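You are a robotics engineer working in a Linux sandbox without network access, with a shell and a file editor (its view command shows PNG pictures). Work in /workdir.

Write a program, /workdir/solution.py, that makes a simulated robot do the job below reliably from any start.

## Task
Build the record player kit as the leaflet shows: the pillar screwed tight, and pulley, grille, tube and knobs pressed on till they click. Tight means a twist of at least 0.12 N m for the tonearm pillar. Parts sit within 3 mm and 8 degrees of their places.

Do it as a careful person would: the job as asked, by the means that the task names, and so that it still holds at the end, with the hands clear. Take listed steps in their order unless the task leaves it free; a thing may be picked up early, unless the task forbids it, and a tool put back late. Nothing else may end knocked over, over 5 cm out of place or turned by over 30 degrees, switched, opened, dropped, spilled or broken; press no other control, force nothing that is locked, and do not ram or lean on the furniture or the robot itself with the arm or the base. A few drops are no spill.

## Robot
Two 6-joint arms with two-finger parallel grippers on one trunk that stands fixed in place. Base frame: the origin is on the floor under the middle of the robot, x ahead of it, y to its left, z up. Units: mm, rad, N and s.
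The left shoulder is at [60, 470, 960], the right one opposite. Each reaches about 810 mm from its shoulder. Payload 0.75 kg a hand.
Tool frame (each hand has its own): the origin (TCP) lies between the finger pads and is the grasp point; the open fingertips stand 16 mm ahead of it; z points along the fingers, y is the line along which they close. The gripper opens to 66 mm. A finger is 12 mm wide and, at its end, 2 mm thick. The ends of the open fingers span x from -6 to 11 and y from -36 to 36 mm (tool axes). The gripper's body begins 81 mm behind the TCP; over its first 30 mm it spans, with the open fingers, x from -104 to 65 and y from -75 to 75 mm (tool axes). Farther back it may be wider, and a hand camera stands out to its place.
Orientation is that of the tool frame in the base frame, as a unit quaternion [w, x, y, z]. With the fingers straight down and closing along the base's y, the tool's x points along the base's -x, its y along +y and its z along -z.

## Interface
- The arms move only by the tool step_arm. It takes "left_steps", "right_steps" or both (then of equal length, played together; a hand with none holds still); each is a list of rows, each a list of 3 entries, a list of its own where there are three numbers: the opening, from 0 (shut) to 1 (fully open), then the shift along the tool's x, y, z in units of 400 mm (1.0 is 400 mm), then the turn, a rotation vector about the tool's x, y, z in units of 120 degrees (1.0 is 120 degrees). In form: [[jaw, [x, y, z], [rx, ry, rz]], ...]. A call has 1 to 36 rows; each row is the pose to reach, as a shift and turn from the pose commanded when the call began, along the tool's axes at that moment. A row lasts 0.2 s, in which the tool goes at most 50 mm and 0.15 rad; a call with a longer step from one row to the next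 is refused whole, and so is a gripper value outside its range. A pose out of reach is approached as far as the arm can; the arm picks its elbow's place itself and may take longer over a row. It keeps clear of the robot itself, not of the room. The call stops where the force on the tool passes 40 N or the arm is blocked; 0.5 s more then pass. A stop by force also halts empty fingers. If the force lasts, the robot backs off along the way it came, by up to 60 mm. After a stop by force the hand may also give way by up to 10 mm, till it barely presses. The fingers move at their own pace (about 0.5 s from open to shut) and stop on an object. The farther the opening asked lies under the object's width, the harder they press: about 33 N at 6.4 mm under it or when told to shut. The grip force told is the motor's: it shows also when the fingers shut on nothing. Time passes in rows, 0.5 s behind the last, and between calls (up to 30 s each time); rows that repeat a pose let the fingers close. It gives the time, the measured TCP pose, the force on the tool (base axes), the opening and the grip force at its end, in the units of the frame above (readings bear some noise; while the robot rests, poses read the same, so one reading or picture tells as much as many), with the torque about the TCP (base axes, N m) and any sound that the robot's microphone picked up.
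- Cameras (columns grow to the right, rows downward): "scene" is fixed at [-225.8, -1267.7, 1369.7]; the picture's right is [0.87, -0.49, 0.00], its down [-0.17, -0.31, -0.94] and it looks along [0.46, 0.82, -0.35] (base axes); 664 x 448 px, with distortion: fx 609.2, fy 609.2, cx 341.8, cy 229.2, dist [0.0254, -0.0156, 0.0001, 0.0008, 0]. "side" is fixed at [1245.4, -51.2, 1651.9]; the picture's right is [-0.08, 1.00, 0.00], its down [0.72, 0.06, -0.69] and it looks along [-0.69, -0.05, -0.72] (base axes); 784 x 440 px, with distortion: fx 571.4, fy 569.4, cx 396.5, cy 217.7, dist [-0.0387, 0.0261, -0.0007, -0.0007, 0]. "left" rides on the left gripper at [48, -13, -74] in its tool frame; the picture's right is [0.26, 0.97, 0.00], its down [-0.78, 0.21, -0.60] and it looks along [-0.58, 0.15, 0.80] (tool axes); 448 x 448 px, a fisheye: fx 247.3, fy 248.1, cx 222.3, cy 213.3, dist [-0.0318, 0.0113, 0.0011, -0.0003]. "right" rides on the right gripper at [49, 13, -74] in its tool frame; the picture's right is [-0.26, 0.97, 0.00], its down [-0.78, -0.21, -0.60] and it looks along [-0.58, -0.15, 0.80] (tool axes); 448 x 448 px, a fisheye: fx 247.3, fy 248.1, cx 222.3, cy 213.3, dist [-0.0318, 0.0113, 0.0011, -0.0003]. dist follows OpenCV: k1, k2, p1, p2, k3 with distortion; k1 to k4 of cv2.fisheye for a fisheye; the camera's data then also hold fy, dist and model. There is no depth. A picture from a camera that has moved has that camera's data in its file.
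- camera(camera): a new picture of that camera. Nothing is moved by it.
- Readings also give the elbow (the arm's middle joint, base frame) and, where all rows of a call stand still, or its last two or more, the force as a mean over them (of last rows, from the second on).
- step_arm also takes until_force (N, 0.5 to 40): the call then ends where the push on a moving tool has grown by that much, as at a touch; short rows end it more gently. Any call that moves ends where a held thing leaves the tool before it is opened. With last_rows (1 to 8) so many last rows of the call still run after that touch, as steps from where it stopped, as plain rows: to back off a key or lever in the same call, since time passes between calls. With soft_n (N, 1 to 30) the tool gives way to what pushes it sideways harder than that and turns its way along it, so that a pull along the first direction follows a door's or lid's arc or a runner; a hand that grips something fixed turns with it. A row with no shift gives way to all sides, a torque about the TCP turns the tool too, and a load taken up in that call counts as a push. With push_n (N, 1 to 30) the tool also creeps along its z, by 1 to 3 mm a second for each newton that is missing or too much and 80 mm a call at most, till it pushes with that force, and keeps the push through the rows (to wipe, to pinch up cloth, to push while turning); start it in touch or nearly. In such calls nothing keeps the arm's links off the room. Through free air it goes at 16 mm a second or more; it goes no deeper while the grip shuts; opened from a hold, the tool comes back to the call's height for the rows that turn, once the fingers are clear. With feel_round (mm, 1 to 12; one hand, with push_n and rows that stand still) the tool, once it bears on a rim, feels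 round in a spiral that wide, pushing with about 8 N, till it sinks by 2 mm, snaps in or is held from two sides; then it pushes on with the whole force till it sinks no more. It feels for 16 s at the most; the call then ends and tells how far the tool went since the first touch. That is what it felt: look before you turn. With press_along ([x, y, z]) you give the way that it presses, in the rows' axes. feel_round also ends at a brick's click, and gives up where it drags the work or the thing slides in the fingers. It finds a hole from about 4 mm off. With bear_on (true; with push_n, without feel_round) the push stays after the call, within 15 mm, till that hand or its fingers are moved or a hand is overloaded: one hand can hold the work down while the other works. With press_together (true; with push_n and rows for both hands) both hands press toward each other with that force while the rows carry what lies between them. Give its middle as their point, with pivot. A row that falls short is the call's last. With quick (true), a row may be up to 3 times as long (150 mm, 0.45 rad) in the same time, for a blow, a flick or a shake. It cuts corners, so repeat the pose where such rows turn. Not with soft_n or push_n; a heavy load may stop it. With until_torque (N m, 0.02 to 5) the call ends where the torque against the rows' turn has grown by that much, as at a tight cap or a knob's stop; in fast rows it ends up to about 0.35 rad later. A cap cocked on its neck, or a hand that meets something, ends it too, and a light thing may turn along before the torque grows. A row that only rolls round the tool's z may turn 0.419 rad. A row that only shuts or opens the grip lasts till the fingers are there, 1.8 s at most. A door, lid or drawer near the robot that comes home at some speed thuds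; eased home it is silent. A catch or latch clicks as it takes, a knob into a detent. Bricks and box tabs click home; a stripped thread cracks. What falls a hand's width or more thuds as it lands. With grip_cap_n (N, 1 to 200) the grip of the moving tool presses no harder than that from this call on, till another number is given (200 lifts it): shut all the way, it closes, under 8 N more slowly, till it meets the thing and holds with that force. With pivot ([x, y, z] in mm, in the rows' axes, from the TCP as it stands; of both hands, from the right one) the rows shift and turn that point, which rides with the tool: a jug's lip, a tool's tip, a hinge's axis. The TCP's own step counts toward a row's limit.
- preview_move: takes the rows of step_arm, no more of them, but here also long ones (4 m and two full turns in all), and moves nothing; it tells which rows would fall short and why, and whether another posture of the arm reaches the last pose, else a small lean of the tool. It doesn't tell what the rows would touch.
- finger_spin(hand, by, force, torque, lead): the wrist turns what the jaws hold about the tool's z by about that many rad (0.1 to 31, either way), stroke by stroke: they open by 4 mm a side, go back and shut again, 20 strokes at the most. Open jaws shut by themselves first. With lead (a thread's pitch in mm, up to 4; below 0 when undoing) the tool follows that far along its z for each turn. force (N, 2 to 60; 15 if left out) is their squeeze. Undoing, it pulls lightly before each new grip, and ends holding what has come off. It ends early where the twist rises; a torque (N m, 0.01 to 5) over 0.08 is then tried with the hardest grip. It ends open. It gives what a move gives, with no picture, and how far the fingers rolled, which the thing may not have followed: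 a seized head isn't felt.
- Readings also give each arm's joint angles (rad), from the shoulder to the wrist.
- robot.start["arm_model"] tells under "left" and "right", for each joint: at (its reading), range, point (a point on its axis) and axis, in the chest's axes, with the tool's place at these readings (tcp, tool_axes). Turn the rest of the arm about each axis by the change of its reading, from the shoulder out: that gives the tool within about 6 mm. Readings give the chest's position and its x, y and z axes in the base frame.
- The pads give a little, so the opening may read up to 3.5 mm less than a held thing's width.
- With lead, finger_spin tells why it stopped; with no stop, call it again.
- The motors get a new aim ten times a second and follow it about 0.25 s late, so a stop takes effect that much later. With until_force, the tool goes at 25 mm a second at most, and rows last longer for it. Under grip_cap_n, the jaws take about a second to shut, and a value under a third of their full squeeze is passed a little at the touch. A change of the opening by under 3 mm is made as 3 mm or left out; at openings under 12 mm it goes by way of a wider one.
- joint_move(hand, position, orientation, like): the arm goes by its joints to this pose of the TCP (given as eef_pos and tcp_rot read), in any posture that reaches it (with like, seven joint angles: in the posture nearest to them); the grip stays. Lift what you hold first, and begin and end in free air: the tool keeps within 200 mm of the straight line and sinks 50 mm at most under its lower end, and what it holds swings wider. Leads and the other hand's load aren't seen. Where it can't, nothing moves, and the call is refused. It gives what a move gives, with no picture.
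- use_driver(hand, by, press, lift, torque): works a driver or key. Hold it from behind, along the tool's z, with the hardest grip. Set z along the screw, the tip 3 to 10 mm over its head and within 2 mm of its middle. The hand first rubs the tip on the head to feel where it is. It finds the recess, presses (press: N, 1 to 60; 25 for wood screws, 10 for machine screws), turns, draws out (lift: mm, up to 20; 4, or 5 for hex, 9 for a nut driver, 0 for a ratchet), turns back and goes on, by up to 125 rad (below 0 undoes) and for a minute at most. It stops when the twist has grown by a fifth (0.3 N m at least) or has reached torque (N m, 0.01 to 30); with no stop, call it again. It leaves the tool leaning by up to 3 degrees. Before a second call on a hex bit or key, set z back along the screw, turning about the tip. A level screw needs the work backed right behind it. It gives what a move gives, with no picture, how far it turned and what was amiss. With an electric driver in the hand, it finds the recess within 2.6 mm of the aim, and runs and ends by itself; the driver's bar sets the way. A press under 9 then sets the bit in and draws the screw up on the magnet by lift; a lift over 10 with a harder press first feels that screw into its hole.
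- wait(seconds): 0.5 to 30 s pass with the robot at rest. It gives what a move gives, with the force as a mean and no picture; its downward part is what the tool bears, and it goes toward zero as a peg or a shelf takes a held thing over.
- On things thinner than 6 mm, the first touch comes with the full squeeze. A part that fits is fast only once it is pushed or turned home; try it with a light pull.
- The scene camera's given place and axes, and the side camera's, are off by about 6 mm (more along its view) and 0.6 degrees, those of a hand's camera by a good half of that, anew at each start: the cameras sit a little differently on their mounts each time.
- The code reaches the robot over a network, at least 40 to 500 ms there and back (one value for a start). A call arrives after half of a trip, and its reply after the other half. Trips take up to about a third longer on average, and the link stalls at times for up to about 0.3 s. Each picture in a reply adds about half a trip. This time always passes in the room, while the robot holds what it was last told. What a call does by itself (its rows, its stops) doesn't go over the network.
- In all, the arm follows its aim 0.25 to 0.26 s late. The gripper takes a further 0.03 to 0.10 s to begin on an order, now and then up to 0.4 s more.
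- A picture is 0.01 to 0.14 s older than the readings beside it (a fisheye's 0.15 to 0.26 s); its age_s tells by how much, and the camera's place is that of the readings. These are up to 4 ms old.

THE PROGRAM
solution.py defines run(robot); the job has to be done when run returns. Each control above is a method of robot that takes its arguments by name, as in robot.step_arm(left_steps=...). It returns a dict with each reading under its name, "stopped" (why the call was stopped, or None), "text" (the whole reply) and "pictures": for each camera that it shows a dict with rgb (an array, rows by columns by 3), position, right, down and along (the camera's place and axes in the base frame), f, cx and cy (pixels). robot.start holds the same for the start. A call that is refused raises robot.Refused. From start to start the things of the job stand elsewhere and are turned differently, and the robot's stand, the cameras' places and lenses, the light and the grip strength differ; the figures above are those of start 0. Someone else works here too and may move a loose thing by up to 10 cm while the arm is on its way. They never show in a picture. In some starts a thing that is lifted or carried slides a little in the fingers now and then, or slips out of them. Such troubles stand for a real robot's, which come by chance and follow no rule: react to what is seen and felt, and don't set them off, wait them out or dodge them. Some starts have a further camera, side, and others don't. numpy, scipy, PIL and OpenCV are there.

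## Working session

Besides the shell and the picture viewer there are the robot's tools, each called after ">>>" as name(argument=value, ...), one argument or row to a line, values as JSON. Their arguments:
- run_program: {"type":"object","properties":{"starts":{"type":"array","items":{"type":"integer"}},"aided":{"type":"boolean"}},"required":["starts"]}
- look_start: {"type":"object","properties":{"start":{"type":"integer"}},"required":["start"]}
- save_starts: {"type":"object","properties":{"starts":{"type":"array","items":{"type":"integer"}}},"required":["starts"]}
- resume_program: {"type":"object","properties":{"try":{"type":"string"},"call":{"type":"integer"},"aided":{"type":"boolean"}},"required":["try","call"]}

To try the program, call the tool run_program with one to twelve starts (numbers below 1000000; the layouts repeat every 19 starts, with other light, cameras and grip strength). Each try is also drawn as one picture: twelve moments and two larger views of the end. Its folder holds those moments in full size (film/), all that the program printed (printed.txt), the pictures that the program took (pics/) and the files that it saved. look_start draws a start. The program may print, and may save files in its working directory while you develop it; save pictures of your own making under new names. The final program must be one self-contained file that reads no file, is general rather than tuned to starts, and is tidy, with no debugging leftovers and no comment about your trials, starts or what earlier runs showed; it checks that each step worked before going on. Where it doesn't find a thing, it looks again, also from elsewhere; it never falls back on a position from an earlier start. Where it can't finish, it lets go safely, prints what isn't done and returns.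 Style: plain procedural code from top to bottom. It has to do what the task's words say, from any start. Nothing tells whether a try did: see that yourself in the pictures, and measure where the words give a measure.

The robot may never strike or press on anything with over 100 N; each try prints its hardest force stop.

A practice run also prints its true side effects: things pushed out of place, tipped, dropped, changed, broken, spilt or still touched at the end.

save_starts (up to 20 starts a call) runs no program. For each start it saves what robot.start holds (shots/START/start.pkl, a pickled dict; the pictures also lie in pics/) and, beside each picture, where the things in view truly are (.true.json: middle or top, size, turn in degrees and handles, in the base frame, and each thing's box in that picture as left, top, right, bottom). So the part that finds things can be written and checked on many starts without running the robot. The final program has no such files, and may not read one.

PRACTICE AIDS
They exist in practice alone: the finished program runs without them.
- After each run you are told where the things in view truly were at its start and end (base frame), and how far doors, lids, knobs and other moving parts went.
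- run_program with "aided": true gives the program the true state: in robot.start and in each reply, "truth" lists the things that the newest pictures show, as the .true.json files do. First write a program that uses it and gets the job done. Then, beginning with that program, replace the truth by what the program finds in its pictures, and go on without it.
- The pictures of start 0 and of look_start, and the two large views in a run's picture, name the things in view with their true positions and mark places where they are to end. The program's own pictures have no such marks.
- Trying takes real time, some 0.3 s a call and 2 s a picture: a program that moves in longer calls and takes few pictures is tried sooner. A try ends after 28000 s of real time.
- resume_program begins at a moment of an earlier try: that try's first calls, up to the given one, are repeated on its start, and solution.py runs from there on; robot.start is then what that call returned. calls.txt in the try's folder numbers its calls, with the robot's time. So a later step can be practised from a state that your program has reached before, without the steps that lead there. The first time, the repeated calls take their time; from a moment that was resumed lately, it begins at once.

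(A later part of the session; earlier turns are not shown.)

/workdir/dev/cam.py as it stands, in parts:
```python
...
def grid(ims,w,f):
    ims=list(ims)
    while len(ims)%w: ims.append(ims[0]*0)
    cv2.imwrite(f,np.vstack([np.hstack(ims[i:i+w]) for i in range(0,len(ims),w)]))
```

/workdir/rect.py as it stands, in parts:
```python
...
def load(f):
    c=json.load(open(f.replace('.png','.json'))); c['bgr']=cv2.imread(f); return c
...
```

```bash
cd /workdir && cat dev/tail_collect.py dev/cam.py dev/pl.py dev/pl3.py dev/pl4.py
```

```text
def take_raw(cell, hand, tag):
    arm = cell[hand]
    p = cell["robot"].camera(camera=hand)["pictures"][hand]
    cell["log"].append(dict(hand=hand, tag=tag, picture=p, read=arm["read"], width=arm["width"]))

def run(robot):
    import pickle
    cell = {"robot": robot, "log": [], **{h: new_arm(robot, h) for h in HANDS}}
    note_readings(cell, robot.start)
    for h in HANDS: jump(cell, h, park_joints(cell[h]))
    truth = {}
    for c in ('scene', 'side'):
        try: truth.update({(t['name'], t['centre'][0]): t for t in robot.camera(camera=c)['truth']})
        except Exception as e: print(e)
    C = np.array([t for t in truth.values() if t['name'] == 'player plinth'][0]['centre'])
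    def go(h, q, tag):
        a = aims_along(cell[h], joint_line(cell[h]["joints"], q)); play(cell, {h: a + a[-1:]}); take_raw(cell, h, tag)
        cell["log"][-1].update(want=q, got=cell[h]["joints"], way=cell[h]["way"])
    for h in HANDS:
        arm = cell[h]; side = np.sign(arm["shoulder"][1, 3])
        go(h, joints_for(arm, tool_pose([480, side * 110, 1040], -side * .7, .35, 0)), 'first')
        rng = np.random.default_rng(0); n = 4000
        place = np.c_[rng.uniform(300, 580, n), C[1] + rng.uniform(-260, 260, n), rng.uniform(890, 1000, n)]
        T = tool_pose(place, rng.uniform(-np.pi, np.pi, n), rng.uniform(0, .7, n), rng.uniform(-np.pi, np.pi, n))
        q = joints_for(arm, T); sight = unit(transform(inverse(T), C) - arm["mount"][:3, 3])
        q = q[within_limits(q) & (sight @ [-.15, 0, .99] > .96) & (np.abs(q[:, 5]) < 2)]
        chosen = [arm["joints"]]
        for i in range(7): chosen.append(q[np.argmax(length((q[:, None] - np.array(chosen)) * [2, 1, 1, 1, 2, .6]).min(1))])
        print(len(q))
        for x in sorted(chosen[1:], key=lambda x: x[5]): go(h, x, 'cal')
        for k, y in enumerate((40, 170, 300, 430)):
            for x in (400, 510, 620)[::1 if k % 2 else -1]:
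                p = np.array([x, y * side, 910]); b = heading(p - arm["base"][:3, 3])
                Q = joints_for(arm, tool_pose(p, b, np.arange(0, .7, .05), b + (.5 if (k + x // 110) % 2 else -.5))); ok = within_limits(Q)
                if ok.any(): go(h, Q[ok][0], 'survey')
        play(cell, {h: aims_along(arm, joint_line(arm["joints"], park_joints(arm)))})
    pickle.dump(dict(log=cell["log"], truth=list(truth.values()), arms={h: cell[h] for h in HANDS}), open('log.pkl', 'wb'))
import cv2,numpy as np,pickle
def RC(c): 
    R=np.array([c['right'],c['down'],c['along']]).T;u,_,v=np.linalg.svd(R);return u@v
def projc(c,q):
    r=np.hypot(q[...,0],q[...,1])+1e-9; t=np.arctan2(r,q[...,2]); k=c['dist']
    if c['model']=='fisheye':
        td=t*(1+k[0]*t**2+k[1]*t**4+k[2]*t**6+k[3]*t**8)
    else:
        td=np.tan(t); td=td*(1+k[0]*td**2+k[1]*td**4)
    return np.stack([c['cx']+c['f']*td*q[...,0]/r,c['cy']+c['fy']*td*q[...,1]/r],-1)
def proj(c,P): return projc(c,(P-np.array(c['position']))@RC(c))
def view(c,P,half,n=400):
    d=np.array(P)-c['position'];z=d/np.linalg.norm(d);x=np.cross(z,[0,0,1]);x/=np.linalg.norm(x);y=np.cross(z,x)
    v,u=(np.mgrid[0:n,0:n]-(n-1)/2)*2*half/n
    m=proj(c,P+u[...,None]*x+v[...,None]*y).astype(np.float32)
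    return cv2.remap(np.ascontiguousarray(c['rgb'][...,::-1]),m[...,0],m[...,1],cv2.INTER_CUBIC)
def grid(ims,w,f):
    ims=list(ims)
    while len(ims)%w: ims.append(ims[0]*0)
    cv2.imwrite(f,np.vstack([np.hstack(ims[i:i+w]) for i in range(0,len(ims),w)]))
from cam import *
from kin import *
from scipy.ndimage import map_coordinates
G0=np.array([-105,-36,13, -55,0,9, 55,62,4.1, 112,72,13, 112,5,7, 55,-28,7,5, 15.])
def model(G):
    P=[];N=[];I=[]
    for k in range(5):
        x,y,r=G[3*k:3*k+3];a=np.linspace(0,2*np.pi,[24,20,10,24,16][k],endpoint=False);n=np.c_[np.cos(a),np.sin(a)]
        P.append([x,y]+r*n);N.append(-n);I+=[k]*len(a)
    x,y,a,b,r=G[15:20]
    for s in(-1,1):
        for t in(-.4,.4):
            P.append([[x+s*a,y+t*b],[x+t*a,y+s*b]]);N.append([[-s,0],[0,-s]]);I+=[5,5]
        for t in np.linspace(-130,130,50): P.append([[t,s*109]]);N.append([[0,s]]);I.append(6)
        for t in np.linspace(-90,90,36): P.append([[s*149,t]]);N.append([[s,0]]);I.append(6)
        for u in(-1,1):
            for t in np.linspace(.2,1.37,5):
                n=np.array([s*np.cos(t),u*np.sin(t)]);P.append([[s*(149-r),u*(109-r)]+r*n]);N.append([n]);I.append(7)
    P=np.vstack(P);N=np.vstack(N);return np.c_[P,P[:,0]*0],np.c_[N,N[:,0]*0],np.array(I)
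def edges(img,mask,uv,n,w):
    s=np.arange(-w-3,w+3.01,.5);m=(uv[:,None]+s[None,:,None]*n[:,None]).astype(np.float32)
    v=cv2.remap(img,m[...,0],m[...,1],cv2.INTER_CUBIC);ok=cv2.remap(mask,m[...,0],m[...,1],cv2.INTER_NEAREST)
    g=-(v[:,3:]-v[:,:-3]);sc=(s[3:]+s[:-3])/2;okk=cv2.erode(ok,np.ones((1,9)))[:,1:-2]
    k=np.argmax((g*okk*np.exp(-.5*(sc/w)**2))[:,1:-1],1)+1;i=np.arange(len(k));a,b,c=g[i,k-1],g[i,k],g[i,k+1]
    d=sc[k]+.5*np.clip(.5*(a-c)/np.minimum(a-2*b+c,-1e-6),-1,1)
    return d,b*okk[i,k]*okk[:,len(sc)//2]
def app(T,x): R,t=T;return R@Ro.from_rotvec(x[:3]).as_matrix(),t+R@x[3:6]
def pr(c,T,P): return projc(c,(P-T[1])@T[0])
def fit(c,T,img,mask,G,ws):
    P,N,I=model(G);bias=0
    for w in ws:
        uv=pr(c,T,P);t=pr(c,T,P+np.cross([0,0,1],N)*.1)-uv;n=np.c_[t[:,1],-t[:,0]];n/=np.linalg.norm(n,axis=1)[:,None]
        n*=np.sign(((pr(c,T,P+N*.1)-uv)*n).sum(1))[:,None]
        d,g=edges(img,mask,uv,n,w);W0=np.clip((g-4)/20,0,1)
        J=np.stack([((pr(c,app(T,e*1e-4),P)-uv)*n).sum(1)/1e-4 for e in np.eye(6)],1);J=np.c_[J,np.clip(g/60,0,1)]
        x=np.zeros(7)
        for it in range(8):
            r=d-J@x;W=W0/(1+(r/(max(w*.15,.3)*(3 if it<2 else 1)))**2)**2
            H=J.T@(J*W[:,None])+np.diag([100]*3+[.003*w]*3+[1]);x=np.linalg.solve(H,J.T@(W*d))
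        T=app(T,x)
    return T,dict(W=W,rms=np.sqrt((W*r*r).sum()/W.sum()),obs=uv+d[:,None]*n,n=n,H=H,bias=x[6],frac=W.sum()/W0.sum(),g=g,holes=sum(W[I==k].mean()>.4 for k in range(6)))
def coarse(c,T,img,mask,G,rng):
    P,N,I=model(G);best=(-1e9,)
    sm=cv2.GaussianBlur(img,(0,0),1.5);gx=cv2.Sobel(sm,-1,1,0)*mask;gy=cv2.Sobel(sm,-1,0,1)*mask;m=np.hypot(gx,gy)+25;gx/=m;gy/=m
    uv=pr(c,T,P);t=pr(c,T,P+np.cross([0,0,1],N)*.1)-uv;n=np.c_[t[:,1],-t[:,0]];n/=np.linalg.norm(n,axis=1)[:,None];n*=np.sign(((pr(c,T,P+N*.1)-uv)*n).sum(1))[:,None]
    g=np.arange(-rng,rng+1e-6,.016);X=np.array(np.meshgrid(g,g,g[::2])).reshape(3,-1).T
    u=projc(c,((P-T[1])@T[0])@Ro.from_rotvec(X).as_matrix()).astype(np.float32)
    s=-(cv2.remap(gx,u[...,0],u[...,1],1)*n[:,0]+cv2.remap(gy,u[...,0],u[...,1],1)*n[:,1])
    return app(T,np.r_[X[np.argmax((np.maximum(s,0)**2).sum(1))],0,0,0])
def process(run,G=G0,z=776):
    L=pickle.load(open(f'/workdir/runs/{run}/log.pkl','rb'));out=[]
    pl=[t for e in L if 'pic' in e for t in e['truth'] if t['name']=='player plinth'][0]
    Rp=Rz(np.radians(pl['yaw']));tp=np.r_[pl['centre'][:2],z]
    for h in('left','right'):
        E=[e for e in L if 'pic' in e and e['tag']=='cal' and e['h']==h]
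        mask=(np.percentile([e['pic']['rgb'].max(2) for e in E],60,axis=0)>110).astype(np.uint8);mask=cv2.erode(mask,np.ones((7,7)))
        for e in E:
            c=e['pic'];T0=(Rp.T@RC(c),Rp.T@(c['position']-tp));img=(c['rgb'].astype(np.float32)@np.float32([0,0,1]))
            T=coarse(c,T0,img,mask,G,.128)
            T,f=fit(c,T,img,mask,G,[10,8,5,3,2,1.5,1.5])
            f.update(T=T,T0=T0,h=h,o=e['o'],cmd=e['cmd'],c={k:v for k,v in c.items() if k!='rgb'},Rp=Rp,tp=tp);out.append(f)
    return out
if __name__=='__main__':
    np.set_printoptions(precision=1,suppress=True,linewidth=200)
    A={}
    for s in(0,12,14,4):
        A[s]=process(f'004_start{s}')
        for f in A[s][:8]+A[s][40:48]:
            T,T0=f['T'],f['T0'];h=f['h'];Rt=f['Rp'].T@qR(f['o'][h+'_tcp_rot']);pt=f['Rp'].T@(f['o'][h+'_eef_pos']-f['tp']);dR=T[0]@T0[0].T
            print(s,h,'%.2f %.2f %d %.2f %d'%(f['rms'],f['frac'],f['W'].sum(),f['bias'],f['holes']),np.degrees(Rt.T@Ro.from_matrix(dR).as_rotvec()),Rt.T@(dR@(pt-T0[1])+T[1]-pt),q6(h,f['o'][h+'_joint angles']))
    pickle.dump(A,open('cal.pkl','wb'))
from pl import *
from scipy.optimize import least_squares
np.set_printoptions(precision=2,suppress=True,linewidth=220)
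A=pickle.load(open('cal.pkl','rb'))
def rv(x): return Ro.from_rotvec(x).as_matrix()
def grav(h,q):
    A=Rz(q[0]);e=A@Ry(q[1])@[60,0,300];B=A@Ry(q[1]+q[2]);w=e+B[:,2]*L2
    C=B@Rz(q[3]);R=C@Ry(q[4])@Rz(q[5]);g=np.array([0,0,-9.81e-3])
    pts=[(e*.6,.8,1),((e+w)/2,.75,2),(w+R@[-5,0,80],.9,5)]
    ax=[[0,0,1],A[:,1],A[:,1],B[:,2],C[:,1],R[:,2]];o=[0*e,0*e,e,w,w,w]
    return np.array([sum(m*np.cross(p-o[j],g)@ax[j] for p,m,k in pts if k>=j) for j in range(6)])
def prep(s,h):
    F=[f for f in A[s] if f['h']==h];M=[];prev=None
    for f in F:
        o=f['o'];f['q']=q6(h,o[h+'_joint angles']);R=qR(o[h+'_tcp_rot']);M.append(np.r_[Ro.from_matrix(R.T@RC(f['c'])).as_rotvec(),R.T@(f['c']['position']-o[h+'_eef_pos'])])
    m=np.mean(M,0);Rm,tm=rv(m[:3]),m[3:]
    for f in F:
        R=RC(f['c'])@Rm.T;q=ik(h,f['c']['position']-R@tm,R);f['dq']=q-f['q'];f['q']=q;f['tau']=grav(h,q);f['dir']=np.sign(q-prev) if prev is not None else q*0;prev=q
        H=f['H'];H=H[:6,:6]-np.outer(H[:6,6],H[6,:6])/H[6,6];C=np.linalg.inv(H)*.35**2+np.diag([.0002**2]*3+[.05**2]*3);f['L']=np.linalg.cholesky(np.linalg.inv(C)).T;f['C']=C
    return [f for f in F if f['frac']>.5 and f['holes']>=2],Rm,tm
TERMS=dict(off=(6,.06),cr=(3,.01),ct=(3,4),pl=(4,1.5),comp=(6,.02),gs=(6,.02),dir=(6,.02),base=(2,.02),len=(2,2),scale=(6,.02),sin=(12,.02))
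def pred(f,p,Rm,tm):
    h=f['h'];g=lambda k:p.get(k,np.zeros(TERMS[k][0]));q=f['q']
    q=q+g('off')+g('comp')*f['tau']+g('gs')*np.tanh(f['tau']/.05)+g('dir')*f['dir']+g('scale')*(q-[0,.4,1.4,0,1,0])+g('sin')[:6]*np.sin(q)+g('sin')[6:]*np.cos(q)
    t,R=fk(h,q);t=t+Rz(q[0])@(Ry(q[1]+A1)[:,2]*g('len')[0]+Ry(q[1]+q[2])[:,2]*g('len')[1])
    B=rv(np.r_[g('base'),0]);t=SH[h]+B@(t-SH[h]);R=B@R
    Rc=R@Rm@rv(g('cr'));tc=t+R@(tm+g('ct'));Rp=f['Rp']@Rz(g('pl')[3]*.002)
    return Rp.T@Rc,Rp.T@(tc-f['tp']-g('pl')[:3])
def err(f,T): return np.r_[Ro.from_matrix(f['T'][0].T@T[0]).as_rotvec(),f['T'][0].T@(T[1]-f['T'][1])]
def solve(F,Rm,tm,terms):
    sig=np.concatenate([[TERMS[k][1]]*TERMS[k][0] for k in terms]);ix=np.cumsum([0]+[TERMS[k][0] for k in terms])
    un=lambda x:{k:(x*sig)[ix[i]:ix[i+1]] for i,k in enumerate(terms)}
    res=lambda x:np.array([f['L']@err(f,pred(f,un(x),Rm,tm)) for f in F]);x=sig*0
    for it in range(4):
        r=res(x);J=np.stack([(res(x+e*1e-4)-r)/1e-4 for e in np.eye(len(x))],-1);dx=x*0
        for k in range(5):
            w=1/(1+((r+J@dx)**2).mean(1)/4) if it else np.ones(len(r))
            dx=-np.linalg.solve(np.einsum('n,nij,nik->jk',w,J,J)+np.eye(len(x)),np.einsum('n,nij,ni->j',w,J,r)+x)
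        x=x+dx
    p=un(x);E=np.array([err(f,pred(f,p,Rm,tm)) for f in F]);E[:,3:]+=np.cross(E[:,:3],[0,0,90]);return p,E,np.median(np.sqrt(np.mean(res(x)**2,1)))
if __name__=='__main__':
  for s,h in[(0,'left'),(0,'right'),(14,'left'),(14,'right'),(12,'left'),(4,'left'),(4,'right')]:
    F,Rm,tm=prep(s,h);print(s,h,len(F),tm)
    for ex in([],['base'],['base','comp'],['base','gs'],['base','dir'],['base','comp','gs','dir'],['comp','gs','base','len','sin']):
        p,E,chi=solve(F,Rm,tm,['off','cr','ct','pl']+ex)
        print(ex,'%.2f'%chi,np.median(abs(E),0)*1.48*[1e3,1e3,1e3,1,1,1] if len(ex) in(0,4) else '',end='')
        if len(ex)==4: print('\n     ',' '.join(f"{k}{np.round(v*(1 if TERMS[k][1]>1 else 1000),1)}" for k,v in p.items()),tm+p['ct'])
    print()
from pl3 import *
import pl3
OUT={}
for s in(0,12,14,4):
    L=pickle.load(open(f'/workdir/runs/004_start{s}/log.pkl','rb'));OUT[s]=[]
    for h in('left','right'):
        F,Rm,tm=prep(s,h);T=['off','cr','ct','pl','base','comp','gs']
        p,E,chi=solve(F,Rm,tm,T);res=[chi]
        for f in F: f['qc']=f['q']
        for mode in range(3):
            for f in F:
                o=f['o'];f['q']=[q6(h,o[h+'_joint angles']),ik(h,o[h+'_eef_pos'],qR(o[h+'_tcp_rot'])),ik(h,o[h+'_eef_pos'],RC(f['c'])@Rm.T)][mode]
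            res.append(solve(F,Rm,tm,T)[2])
        print(s,h,np.array(res),tm+p['ct'],np.std([f['c']['position']-RC(f['c'])@Rm.T@tm-f['o'][h+'_eef_pos'] for f in F],0))
        for e in L:
            if 'pic' in e and e['h']==h:
                c=e['pic'];R=RC(c)@Rm.T;q=ik(h,c['position']-R@tm,R);f=dict(h=h,q=q,tau=grav(h,q),dir=0*q,Rp=F[0]['Rp'],tp=F[0]['tp'])
                Rc,tc=pred(f,p,Rm,tm);Rc=f['Rp']@Rc;tc=f['Rp']@tc+f['tp']+[0,0,4]
                c=dict(c,position=tc,right=Rc[:,0],down=Rc[:,1],along=Rc[:,2],tag=e['tag'],h=h,truth=e['truth'],jaw=e['o'][h+'_gripper_width'],mount=(Rm@rv(p['cr']),tm+p['ct']));OUT[s].append(c)
    pickle.dump(OUT[s],open(f'views{s}.pkl','wb'))
```

View /workdir/start0/pics/000_side.png

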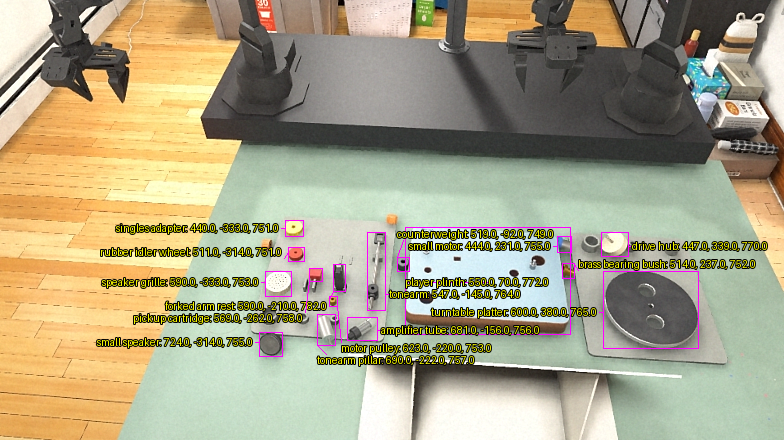

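```bash
cd /workdir && ls v | head -80; cat dev/show.py; python3 - <<'E'
import json,glob
for s in (0,1,8):
    T={}
    for f in glob.glob(f'shots/{s}/pics/*.true.json'):
        d=json.load(open(f))
        for t in (d if isinstance(d,list) else d.get('things',d)):
            T[(t['name'],tuple(t['centre']))]=t
    print(s)
    for t in T.values(): print({k:v for k,v in t.items() if k!='box'})
E
```

```text
a.png
b.png
c.png
from cam import *
import sys
V={s:pickle.load(open(f'views{s}.pkl','rb')) for s in(0,12,14,4)}
ims=[]
for n in sys.argv[1:]:
    for s in V:
        for c in V[s]:
            if c['tag'].endswith(n):
                t=[t for v in V[s] for t in v['truth'] if t['name']==c['tag']][0];t=([x for x in c['truth'] if x['name']==c['tag']]+[t])[0]
                half=max(t['size'])*.55+7;im=view(c,t['centre'],half,260);cv2.line(im,(5,255),(5+int(10*130/half),255),(0,0,255),2);ims.append(im)
grid(ims,8,'../v/a.png')
0
{'name': 'player plinth', 'centre': [550.0, 70.0, 772.0], 'size': [300.0, 220.0, 64.0], 'yaw': -90.0, 'tilt': 0, 'foot_top_z': [740.0, 804.0]}
{'name': 'brass bearing bush', 'centre': [514.0, 237.0, 752.0], 'size': [28.0, 28.0, 27.0], 'yaw': -27.0, 'tilt': 71, 'foot_top_z': [729.0, 774.0]}
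{'name': 'small motor', 'centre': [444.0, 231.0, 755.0], 'size': [30.0, 30.0, 41.0], 'yaw': -3.0, 'tilt': 81, 'foot_top_z': [731.0, 779.0]}
{'name': 'rubber idler wheel', 'centre': [511.0, -314.0, 751.0], 'size': [30.0, 30.0, 11.0], 'yaw': -91.0, 'tilt': 0, 'foot_top_z': [746.0, 757.0]}
{'name': 'drive hub', 'centre': [447.0, 339.0, 770.0], 'size': [50.0, 50.0, 60.0], 'yaw': 48.0, 'tilt': 44, 'foot_top_z': [724.0, 815.0]}
{'name': 'turntable platter', 'centre': [600.0, 380.0, 765.0], 'size': [170.0, 170.0, 10.0], 'yaw': 0.0, 'tilt': 0, 'foot_top_z': [760.0, 770.0]}
{'name': 'singles adapter', 'centre': [440.0, -333.0, 751.0], 'size': [38.0, 38.0, 11.0], 'yaw': -90.0, 'tilt': 0, 'foot_top_z': [746.0, 757.0]}
{'name': 'forked arm rest', 'centre': [590.0, -210.0, 782.0], 'size': [18.0, 14.0, 70.0], 'yaw': -90.0, 'tilt': 0, 'foot_top_z': [747.0, 817.0]}
{'name': 'tonearm', 'centre': [547.0, -145.0, 764.0], 'size': [22.0, 194.0, 16.0], 'yaw': -90.0, 'tilt': 0, 'foot_top_z': [756.0, 772.0]}
{'name': 'counterweight', 'centre': [519.0, -92.0, 749.0], 'size': [24.0, 18.0, 24.0], 'yaw': -11.0, 'tilt': 90, 'foot_top_z': [740.0, 758.0]}
{'name': 'pickup cartridge', 'centre': [569.0, -262.0, 758.0], 'size': [18.0, 24.0, 24.0], 'yaw': -180.0, 'tilt': 0, 'foot_top_z': [746.0, 770.0]}
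{'name': 'small speaker', 'centre': [724.0, -314.0, 755.0], 'size': [42.0, 42.0, 23.0], 'yaw': 152.0, 'tilt': 57, 'foot_top_z': [729.0, 782.0]}
{'name': 'motor pulley', 'centre': [623.0, -220.0, 753.0], 'size': [14.0, 14.0, 14.0], 'yaw': 31.0, 'tilt': 0, 'foot_top_z': [746.0, 760.0]}
{'name': 'tonearm pillar', 'centre': [690.0, -222.0, 757.0], 'size': [23.0, 23.0, 70.0], 'yaw': 114.0, 'tilt': 90, 'foot_top_z': [743.0, 771.0]}
{'name': 'speaker grille', 'centre': [590.0, -333.0, 753.0], 'size': [50.0, 50.0, 14.0], 'yaw': -90.0, 'tilt': 0, 'foot_top_z': [746.0, 760.0]}
{'name': 'amplifier tube', 'centre': [681.0, -156.0, 756.0], 'size': [22.0, 22.0, 65.0], 'yaw': 51.0, 'tilt': 91, 'foot_top_z': [742.0, 771.0]}
1
{'name': 'player plinth', 'centre': [551.0, -15.0, 772.0], 'size': [300.0, 220.0, 64.0], 'yaw': -90.0, 'tilt': 0, 'foot_top_z': [740.0, 804.0]}
{'name': 'brass bearing bush', 'centre': [410.0, 390.0, 759.0], 'size': [28.0, 28.0, 27.0], 'yaw': -152.0, 'tilt': 0, 'foot_top_z': [746.0, 773.0]}
{'name': 'small motor', 'centre': [556.0, 434.0, 755.0], 'size': [30.0, 30.0, 41.0], 'yaw': -178.0, 'tilt': 81, 'foot_top_z': [735.0, 775.0]}
{'name': 'rubber idler wheel', 'centre': [515.0, -433.0, 751.0], 'size': [30.0, 30.0, 11.0], 'yaw': -90.0, 'tilt': 0, 'foot_top_z': [746.0, 757.0]}
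{'name': 'drive hub', 'centre': [398.0, 285.0, 765.0], 'size': [50.0, 50.0, 60.0], 'yaw': 103.0, 'tilt': 56, 'foot_top_z': [724.0, 807.0]}
{'name': 'turntable platter', 'centre': [600.0, 280.0, 765.0], 'size': [170.0, 170.0, 10.0], 'yaw': 0.0, 'tilt': 0, 'foot_top_z': [760.0, 770.0]}
{'name': 'singles adapter', 'centre': [503.0, -321.0, 753.0], 'size': [38.0, 38.0, 11.0], 'yaw': 2.0, 'tilt': 6, 'foot_top_z': [746.0, 761.0]}
{'name': 'forked arm rest', 'centre': [590.0, -310.0, 782.0], 'size': [18.0, 14.0, 70.0], 'yaw': -90.0, 'tilt': 0, 'foot_top_z': [747.0, 817.0]}
{'name': 'tonearm', 'centre': [547.0, -245.0, 764.0], 'size': [22.0, 194.0, 16.0], 'yaw': -90.0, 'tilt': 0, 'foot_top_z': [756.0, 772.0]}
{'name': 'counterweight', 'centre': [628.0, -355.0, 758.0], 'size': [24.0, 18.0, 24.0], 'yaw': -59.0, 'tilt': 0, 'foot_top_z': [746.0, 770.0]}
{'name': 'pickup cartridge', 'centre': [632.0, -304.0, 758.0], 'size': [18.0, 24.0, 24.0], 'yaw': -6.0, 'tilt': 0, 'foot_top_z': [746.0, 770.0]}
{'name': 'small speaker', 'centre': [718.0, -395.0, 751.0], 'size': [42.0, 42.0, 23.0], 'yaw': 104.0, 'tilt': 0, 'foot_top_z': [740.0, 763.0]}
{'name': 'motor pulley', 'centre': [716.0, -342.0, 747.0], 'size': [14.0, 14.0, 14.0], 'yaw': 20.0, 'tilt': 0, 'foot_top_z': [740.0, 754.0]}
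{'name': 'tonearm pillar', 'centre': [537.0, -372.0, 757.0], 'size': [23.0, 23.0, 70.0], 'yaw': -173.0, 'tilt': 90, 'foot_top_z': [746.0, 769.0]}
{'name': 'speaker grille', 'centre': [590.0, -433.0, 753.0], 'size': [50.0, 50.0, 14.0], 'yaw': -90.0, 'tilt': 0, 'foot_top_z': [746.0, 760.0]}
{'name': 'amplifier tube', 'centre': [720.0, -254.0, 750.0], 'size': [22.0, 22.0, 65.0], 'yaw': 2.0, 'tilt': 91, 'foot_top_z': [736.0, 765.0]}
8
{'name': 'player plinth', 'centre': [550.0, 120.0, 772.0], 'size': [300.0, 220.0, 64.0], 'yaw': -90.0, 'tilt': 0, 'foot_top_z': [740.0, 804.0]}
{'name': 'brass bearing bush', 'centre': [524.0, 535.0, 759.0], 'size': [28.0, 28.0, 27.0], 'yaw': -157.0, 'tilt': 0, 'foot_top_z': [746.0, 773.0]}
{'name': 'small motor', 'centre': [364.0, 504.0, 755.0], 'size': [30.0, 30.0, 41.0], 'yaw': -111.0, 'tilt': 81, 'foot_top_z': [731.0, 778.0]}
{'name': 'rubber idler wheel', 'centre': [507.0, -263.0, 751.0], 'size': [30.0, 30.0, 11.0], 'yaw': -118.0, 'tilt': 0, 'foot_top_z': [746.0, 757.0]}
{'name': 'drive hub', 'centre': [461.0, 446.0, 770.0], 'size': [50.0, 50.0, 60.0], 'yaw': 126.0, 'tilt': 44, 'foot_top_z': [724.0, 815.0]}
{'name': 'turntable platter', 'centre': [601.0, 413.0, 765.0], 'size': [170.0, 170.0, 10.0], 'yaw': 0.0, 'tilt': 0, 'foot_top_z': [760.0, 770.0]}
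{'name': 'singles adapter', 'centre': [440.0, -283.0, 751.0], 'size': [38.0, 38.0, 11.0], 'yaw': -90.0, 'tilt': 0, 'foot_top_z': [746.0, 757.0]}
{'name': 'forked arm rest', 'centre': [590.0, -160.0, 782.0], 'size': [18.0, 14.0, 70.0], 'yaw': -90.0, 'tilt': 0, 'foot_top_z': [747.0, 817.0]}
{'name': 'tonearm', 'centre': [522.0, -77.0, 755.0], 'size': [22.0, 194.0, 16.0], 'yaw': -106.0, 'tilt': 17, 'foot_top_z': [735.0, 776.0]}
{'name': 'counterweight', 'centre': [546.0, -134.0, 758.0], 'size': [24.0, 18.0, 24.0], 'yaw': 53.0, 'tilt': 87, 'foot_top_z': [745.0, 771.0]}
{'name': 'pickup cartridge', 'centre': [590.0, -220.0, 760.0], 'size': [18.0, 24.0, 24.0], 'yaw': -90.0, 'tilt': 0, 'foot_top_z': [748.0, 772.0]}
{'name': 'small speaker', 'centre': [722.0, -234.0, 751.0], 'size': [42.0, 42.0, 23.0], 'yaw': 73.0, 'tilt': 0, 'foot_top_z': [740.0, 763.0]}
{'name': 'motor pulley', 'centre': [533.0, -205.0, 753.0], 'size': [14.0, 14.0, 14.0], 'yaw': 32.0, 'tilt': 0, 'foot_top_z': [746.0, 760.0]}
{'name': 'tonearm pillar', 'centre': [687.0, -119.0, 757.0], 'size': [23.0, 23.0, 70.0], 'yaw': 36.0, 'tilt': 90, 'foot_top_z': [743.0, 771.0]}
{'name': 'speaker grille', 'centre': [590.0, -283.0, 753.0], 'size': [50.0, 50.0, 14.0], 'yaw': -90.0, 'tilt': 0, 'foot_top_z': [746.0, 760.0]}
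{'name': 'amplifier tube', 'centre': [672.0, -56.0, 754.0], 'size': [22.0, 22.0, 65.0], 'yaw': 74.0, 'tilt': 103, 'foot_top_z': [733.0, 774.0]}
```

```bash
cd /workdir/dev && export OMP_NUM_THREADS=1 && python3 show.py bush motor wheel pulley hub && cp ../v/a.png ../v/p1.png && python3 show.py adapter rest pillar counterweight cartridge && cp ../v/a.png ../v/p2.png && python3 show.py tube "small speaker" grille knob platter && cp ../v/a.png ../v/p3.png; ls ../runs/002_start0/pics | head -30
```

```text
000_left.json
000_left.png
000_right.json
000_right.png
000_scene.json
000_scene.png
000_side.json
000_side.png
003_left.json
003_left.png
006_left.json
006_left.png
010_left.json
010_left.png
013_left.json
013_left.png
016_left.json
016_left.png
022_right.json
022_right.png
026_right.json
026_right.png
029_right.json
029_right.png
032_right.json
032_right.png
```

View /workdir/v/p1.png

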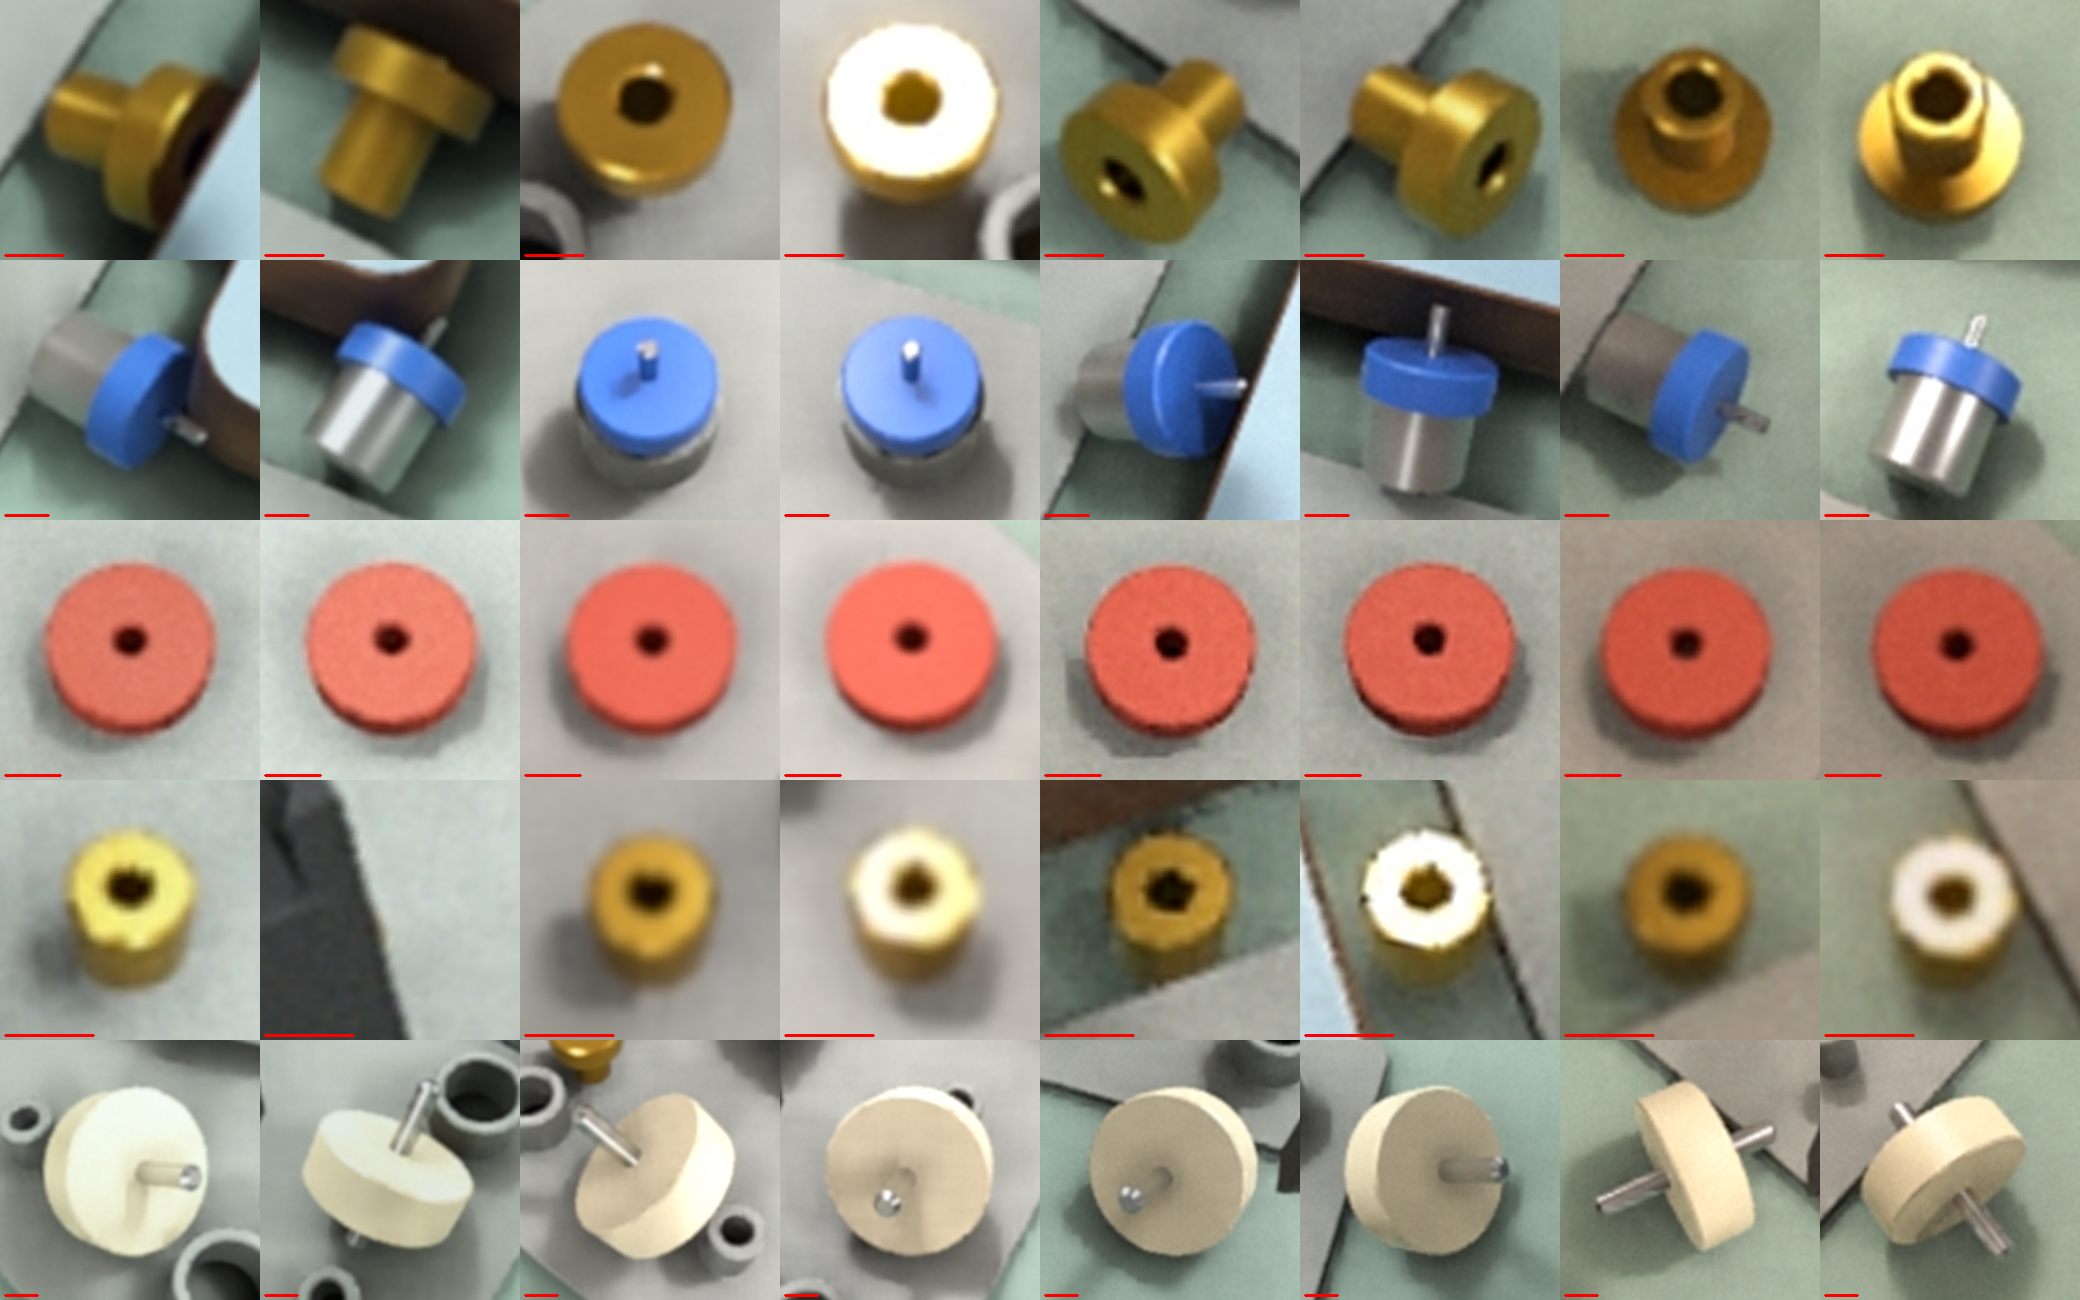

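View /workdir/v/p2.png

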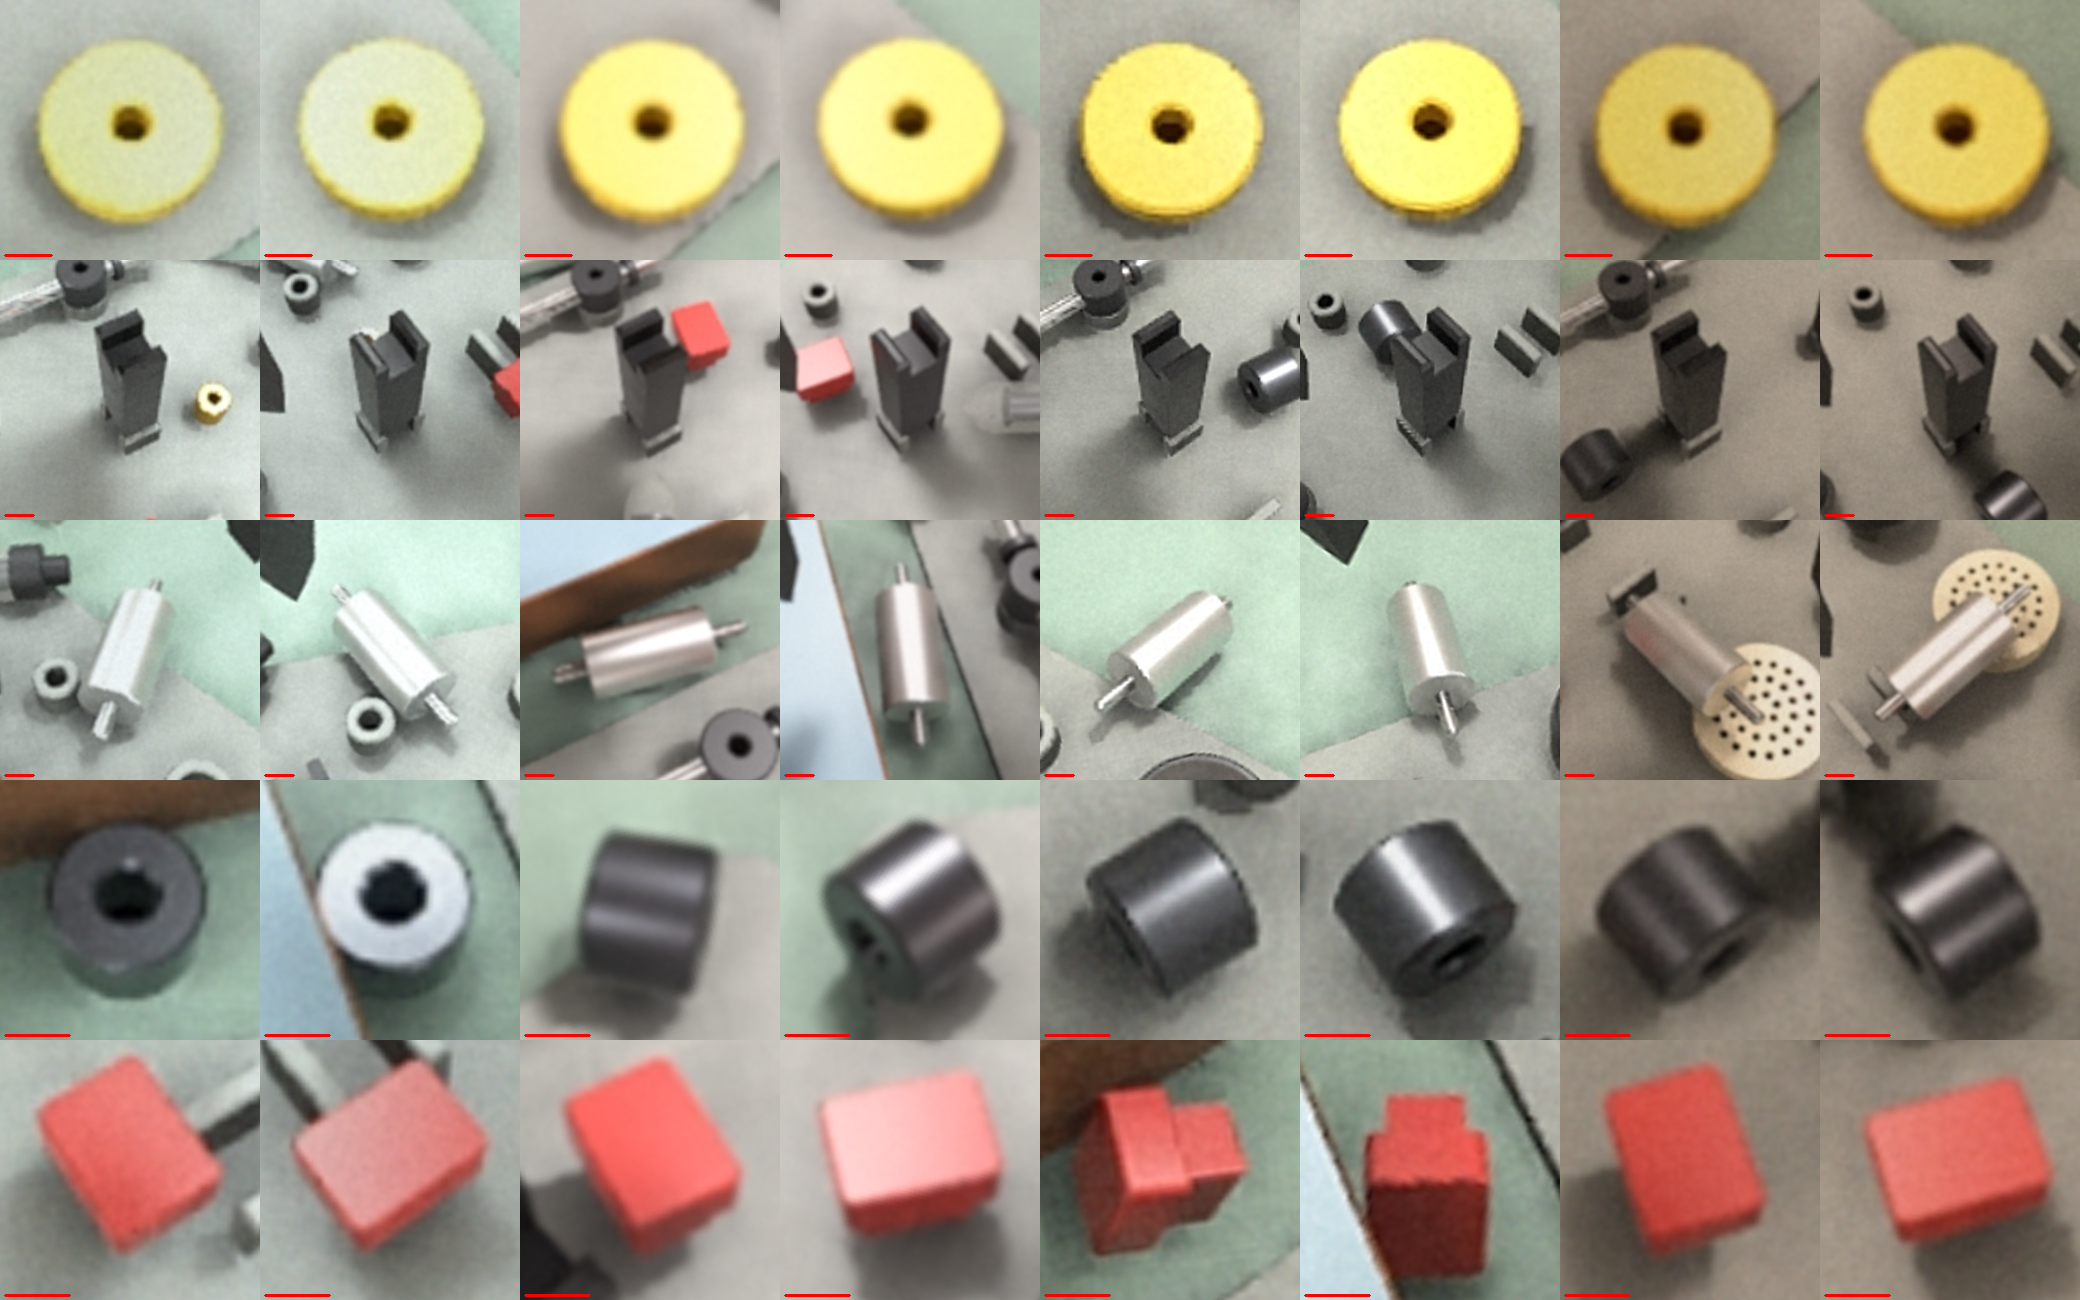

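View /workdir/v/p3.png

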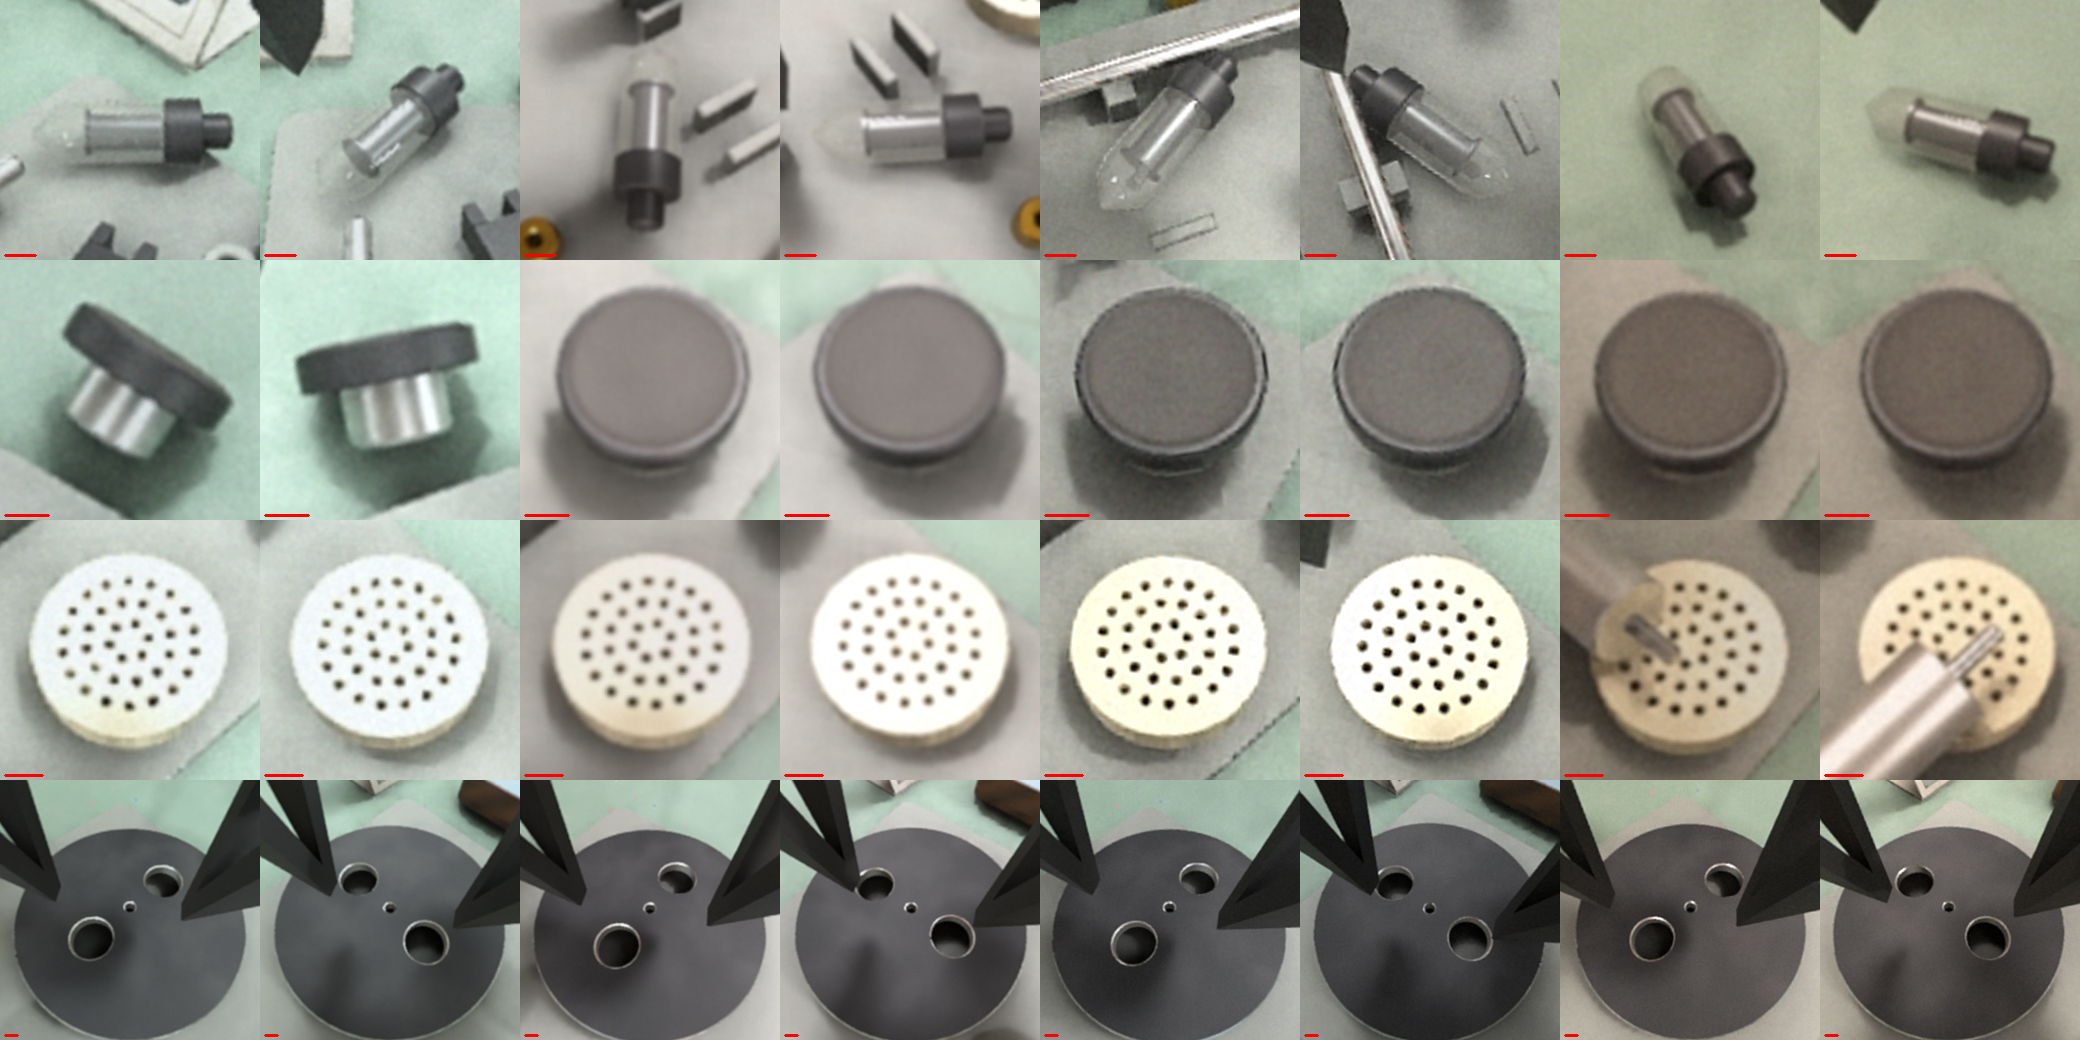

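```bash
cd /workdir/dev && export OMP_NUM_THREADS=1 && cat > show2.py <<'E'
from cam import *
V={s:pickle.load(open(f'views{s}.pkl','rb')) for s in(0,14)}
ims=[]
for s in V:
    print(set(c['tag'] for c in V[s]))
    for c in V[s]:
        if c['tag'] in('tonearm',) or 'knob' in c['tag']: ims.append(cv2.resize(c['rgb'][:390,:,::-1],None,fx=1.5,fy=1.5,interpolation=cv2.INTER_CUBIC))
for t in ('forked arm rest','drive hub'):
    c=[c for c in V[14] if c['tag']==t][0];ims.append(cv2.resize(c['rgb'][:390,:,::-1],None,fx=1.5,fy=1.5,interpolation=cv2.INTER_CUBIC))
grid(ims[:6],3,'../v/a.png')
E
python3 show2.py
```

```text
{'pickup cartridge', 'drive hub', 'motor pulley', 'counterweight', 'amplifier tube', 'brass bearing bush', 'tonearm pillar', 'small motor', 'cal', 'rubber idler wheel', 'turntable platter', 'singles adapter', 'forked arm rest', 'speaker grille', 'jaw', 'tonearm', 'small speaker'}
{'pickup cartridge', 'drive hub', 'motor pulley', 'counterweight', 'amplifier tube', 'brass bearing bush', 'tonearm pillar', 'small motor', 'cal', 'rubber idler wheel', 'turntable platter', 'singles adapter', 'forked arm rest', 'speaker grille', 'jaw', 'tonearm', 'small speaker'}
```

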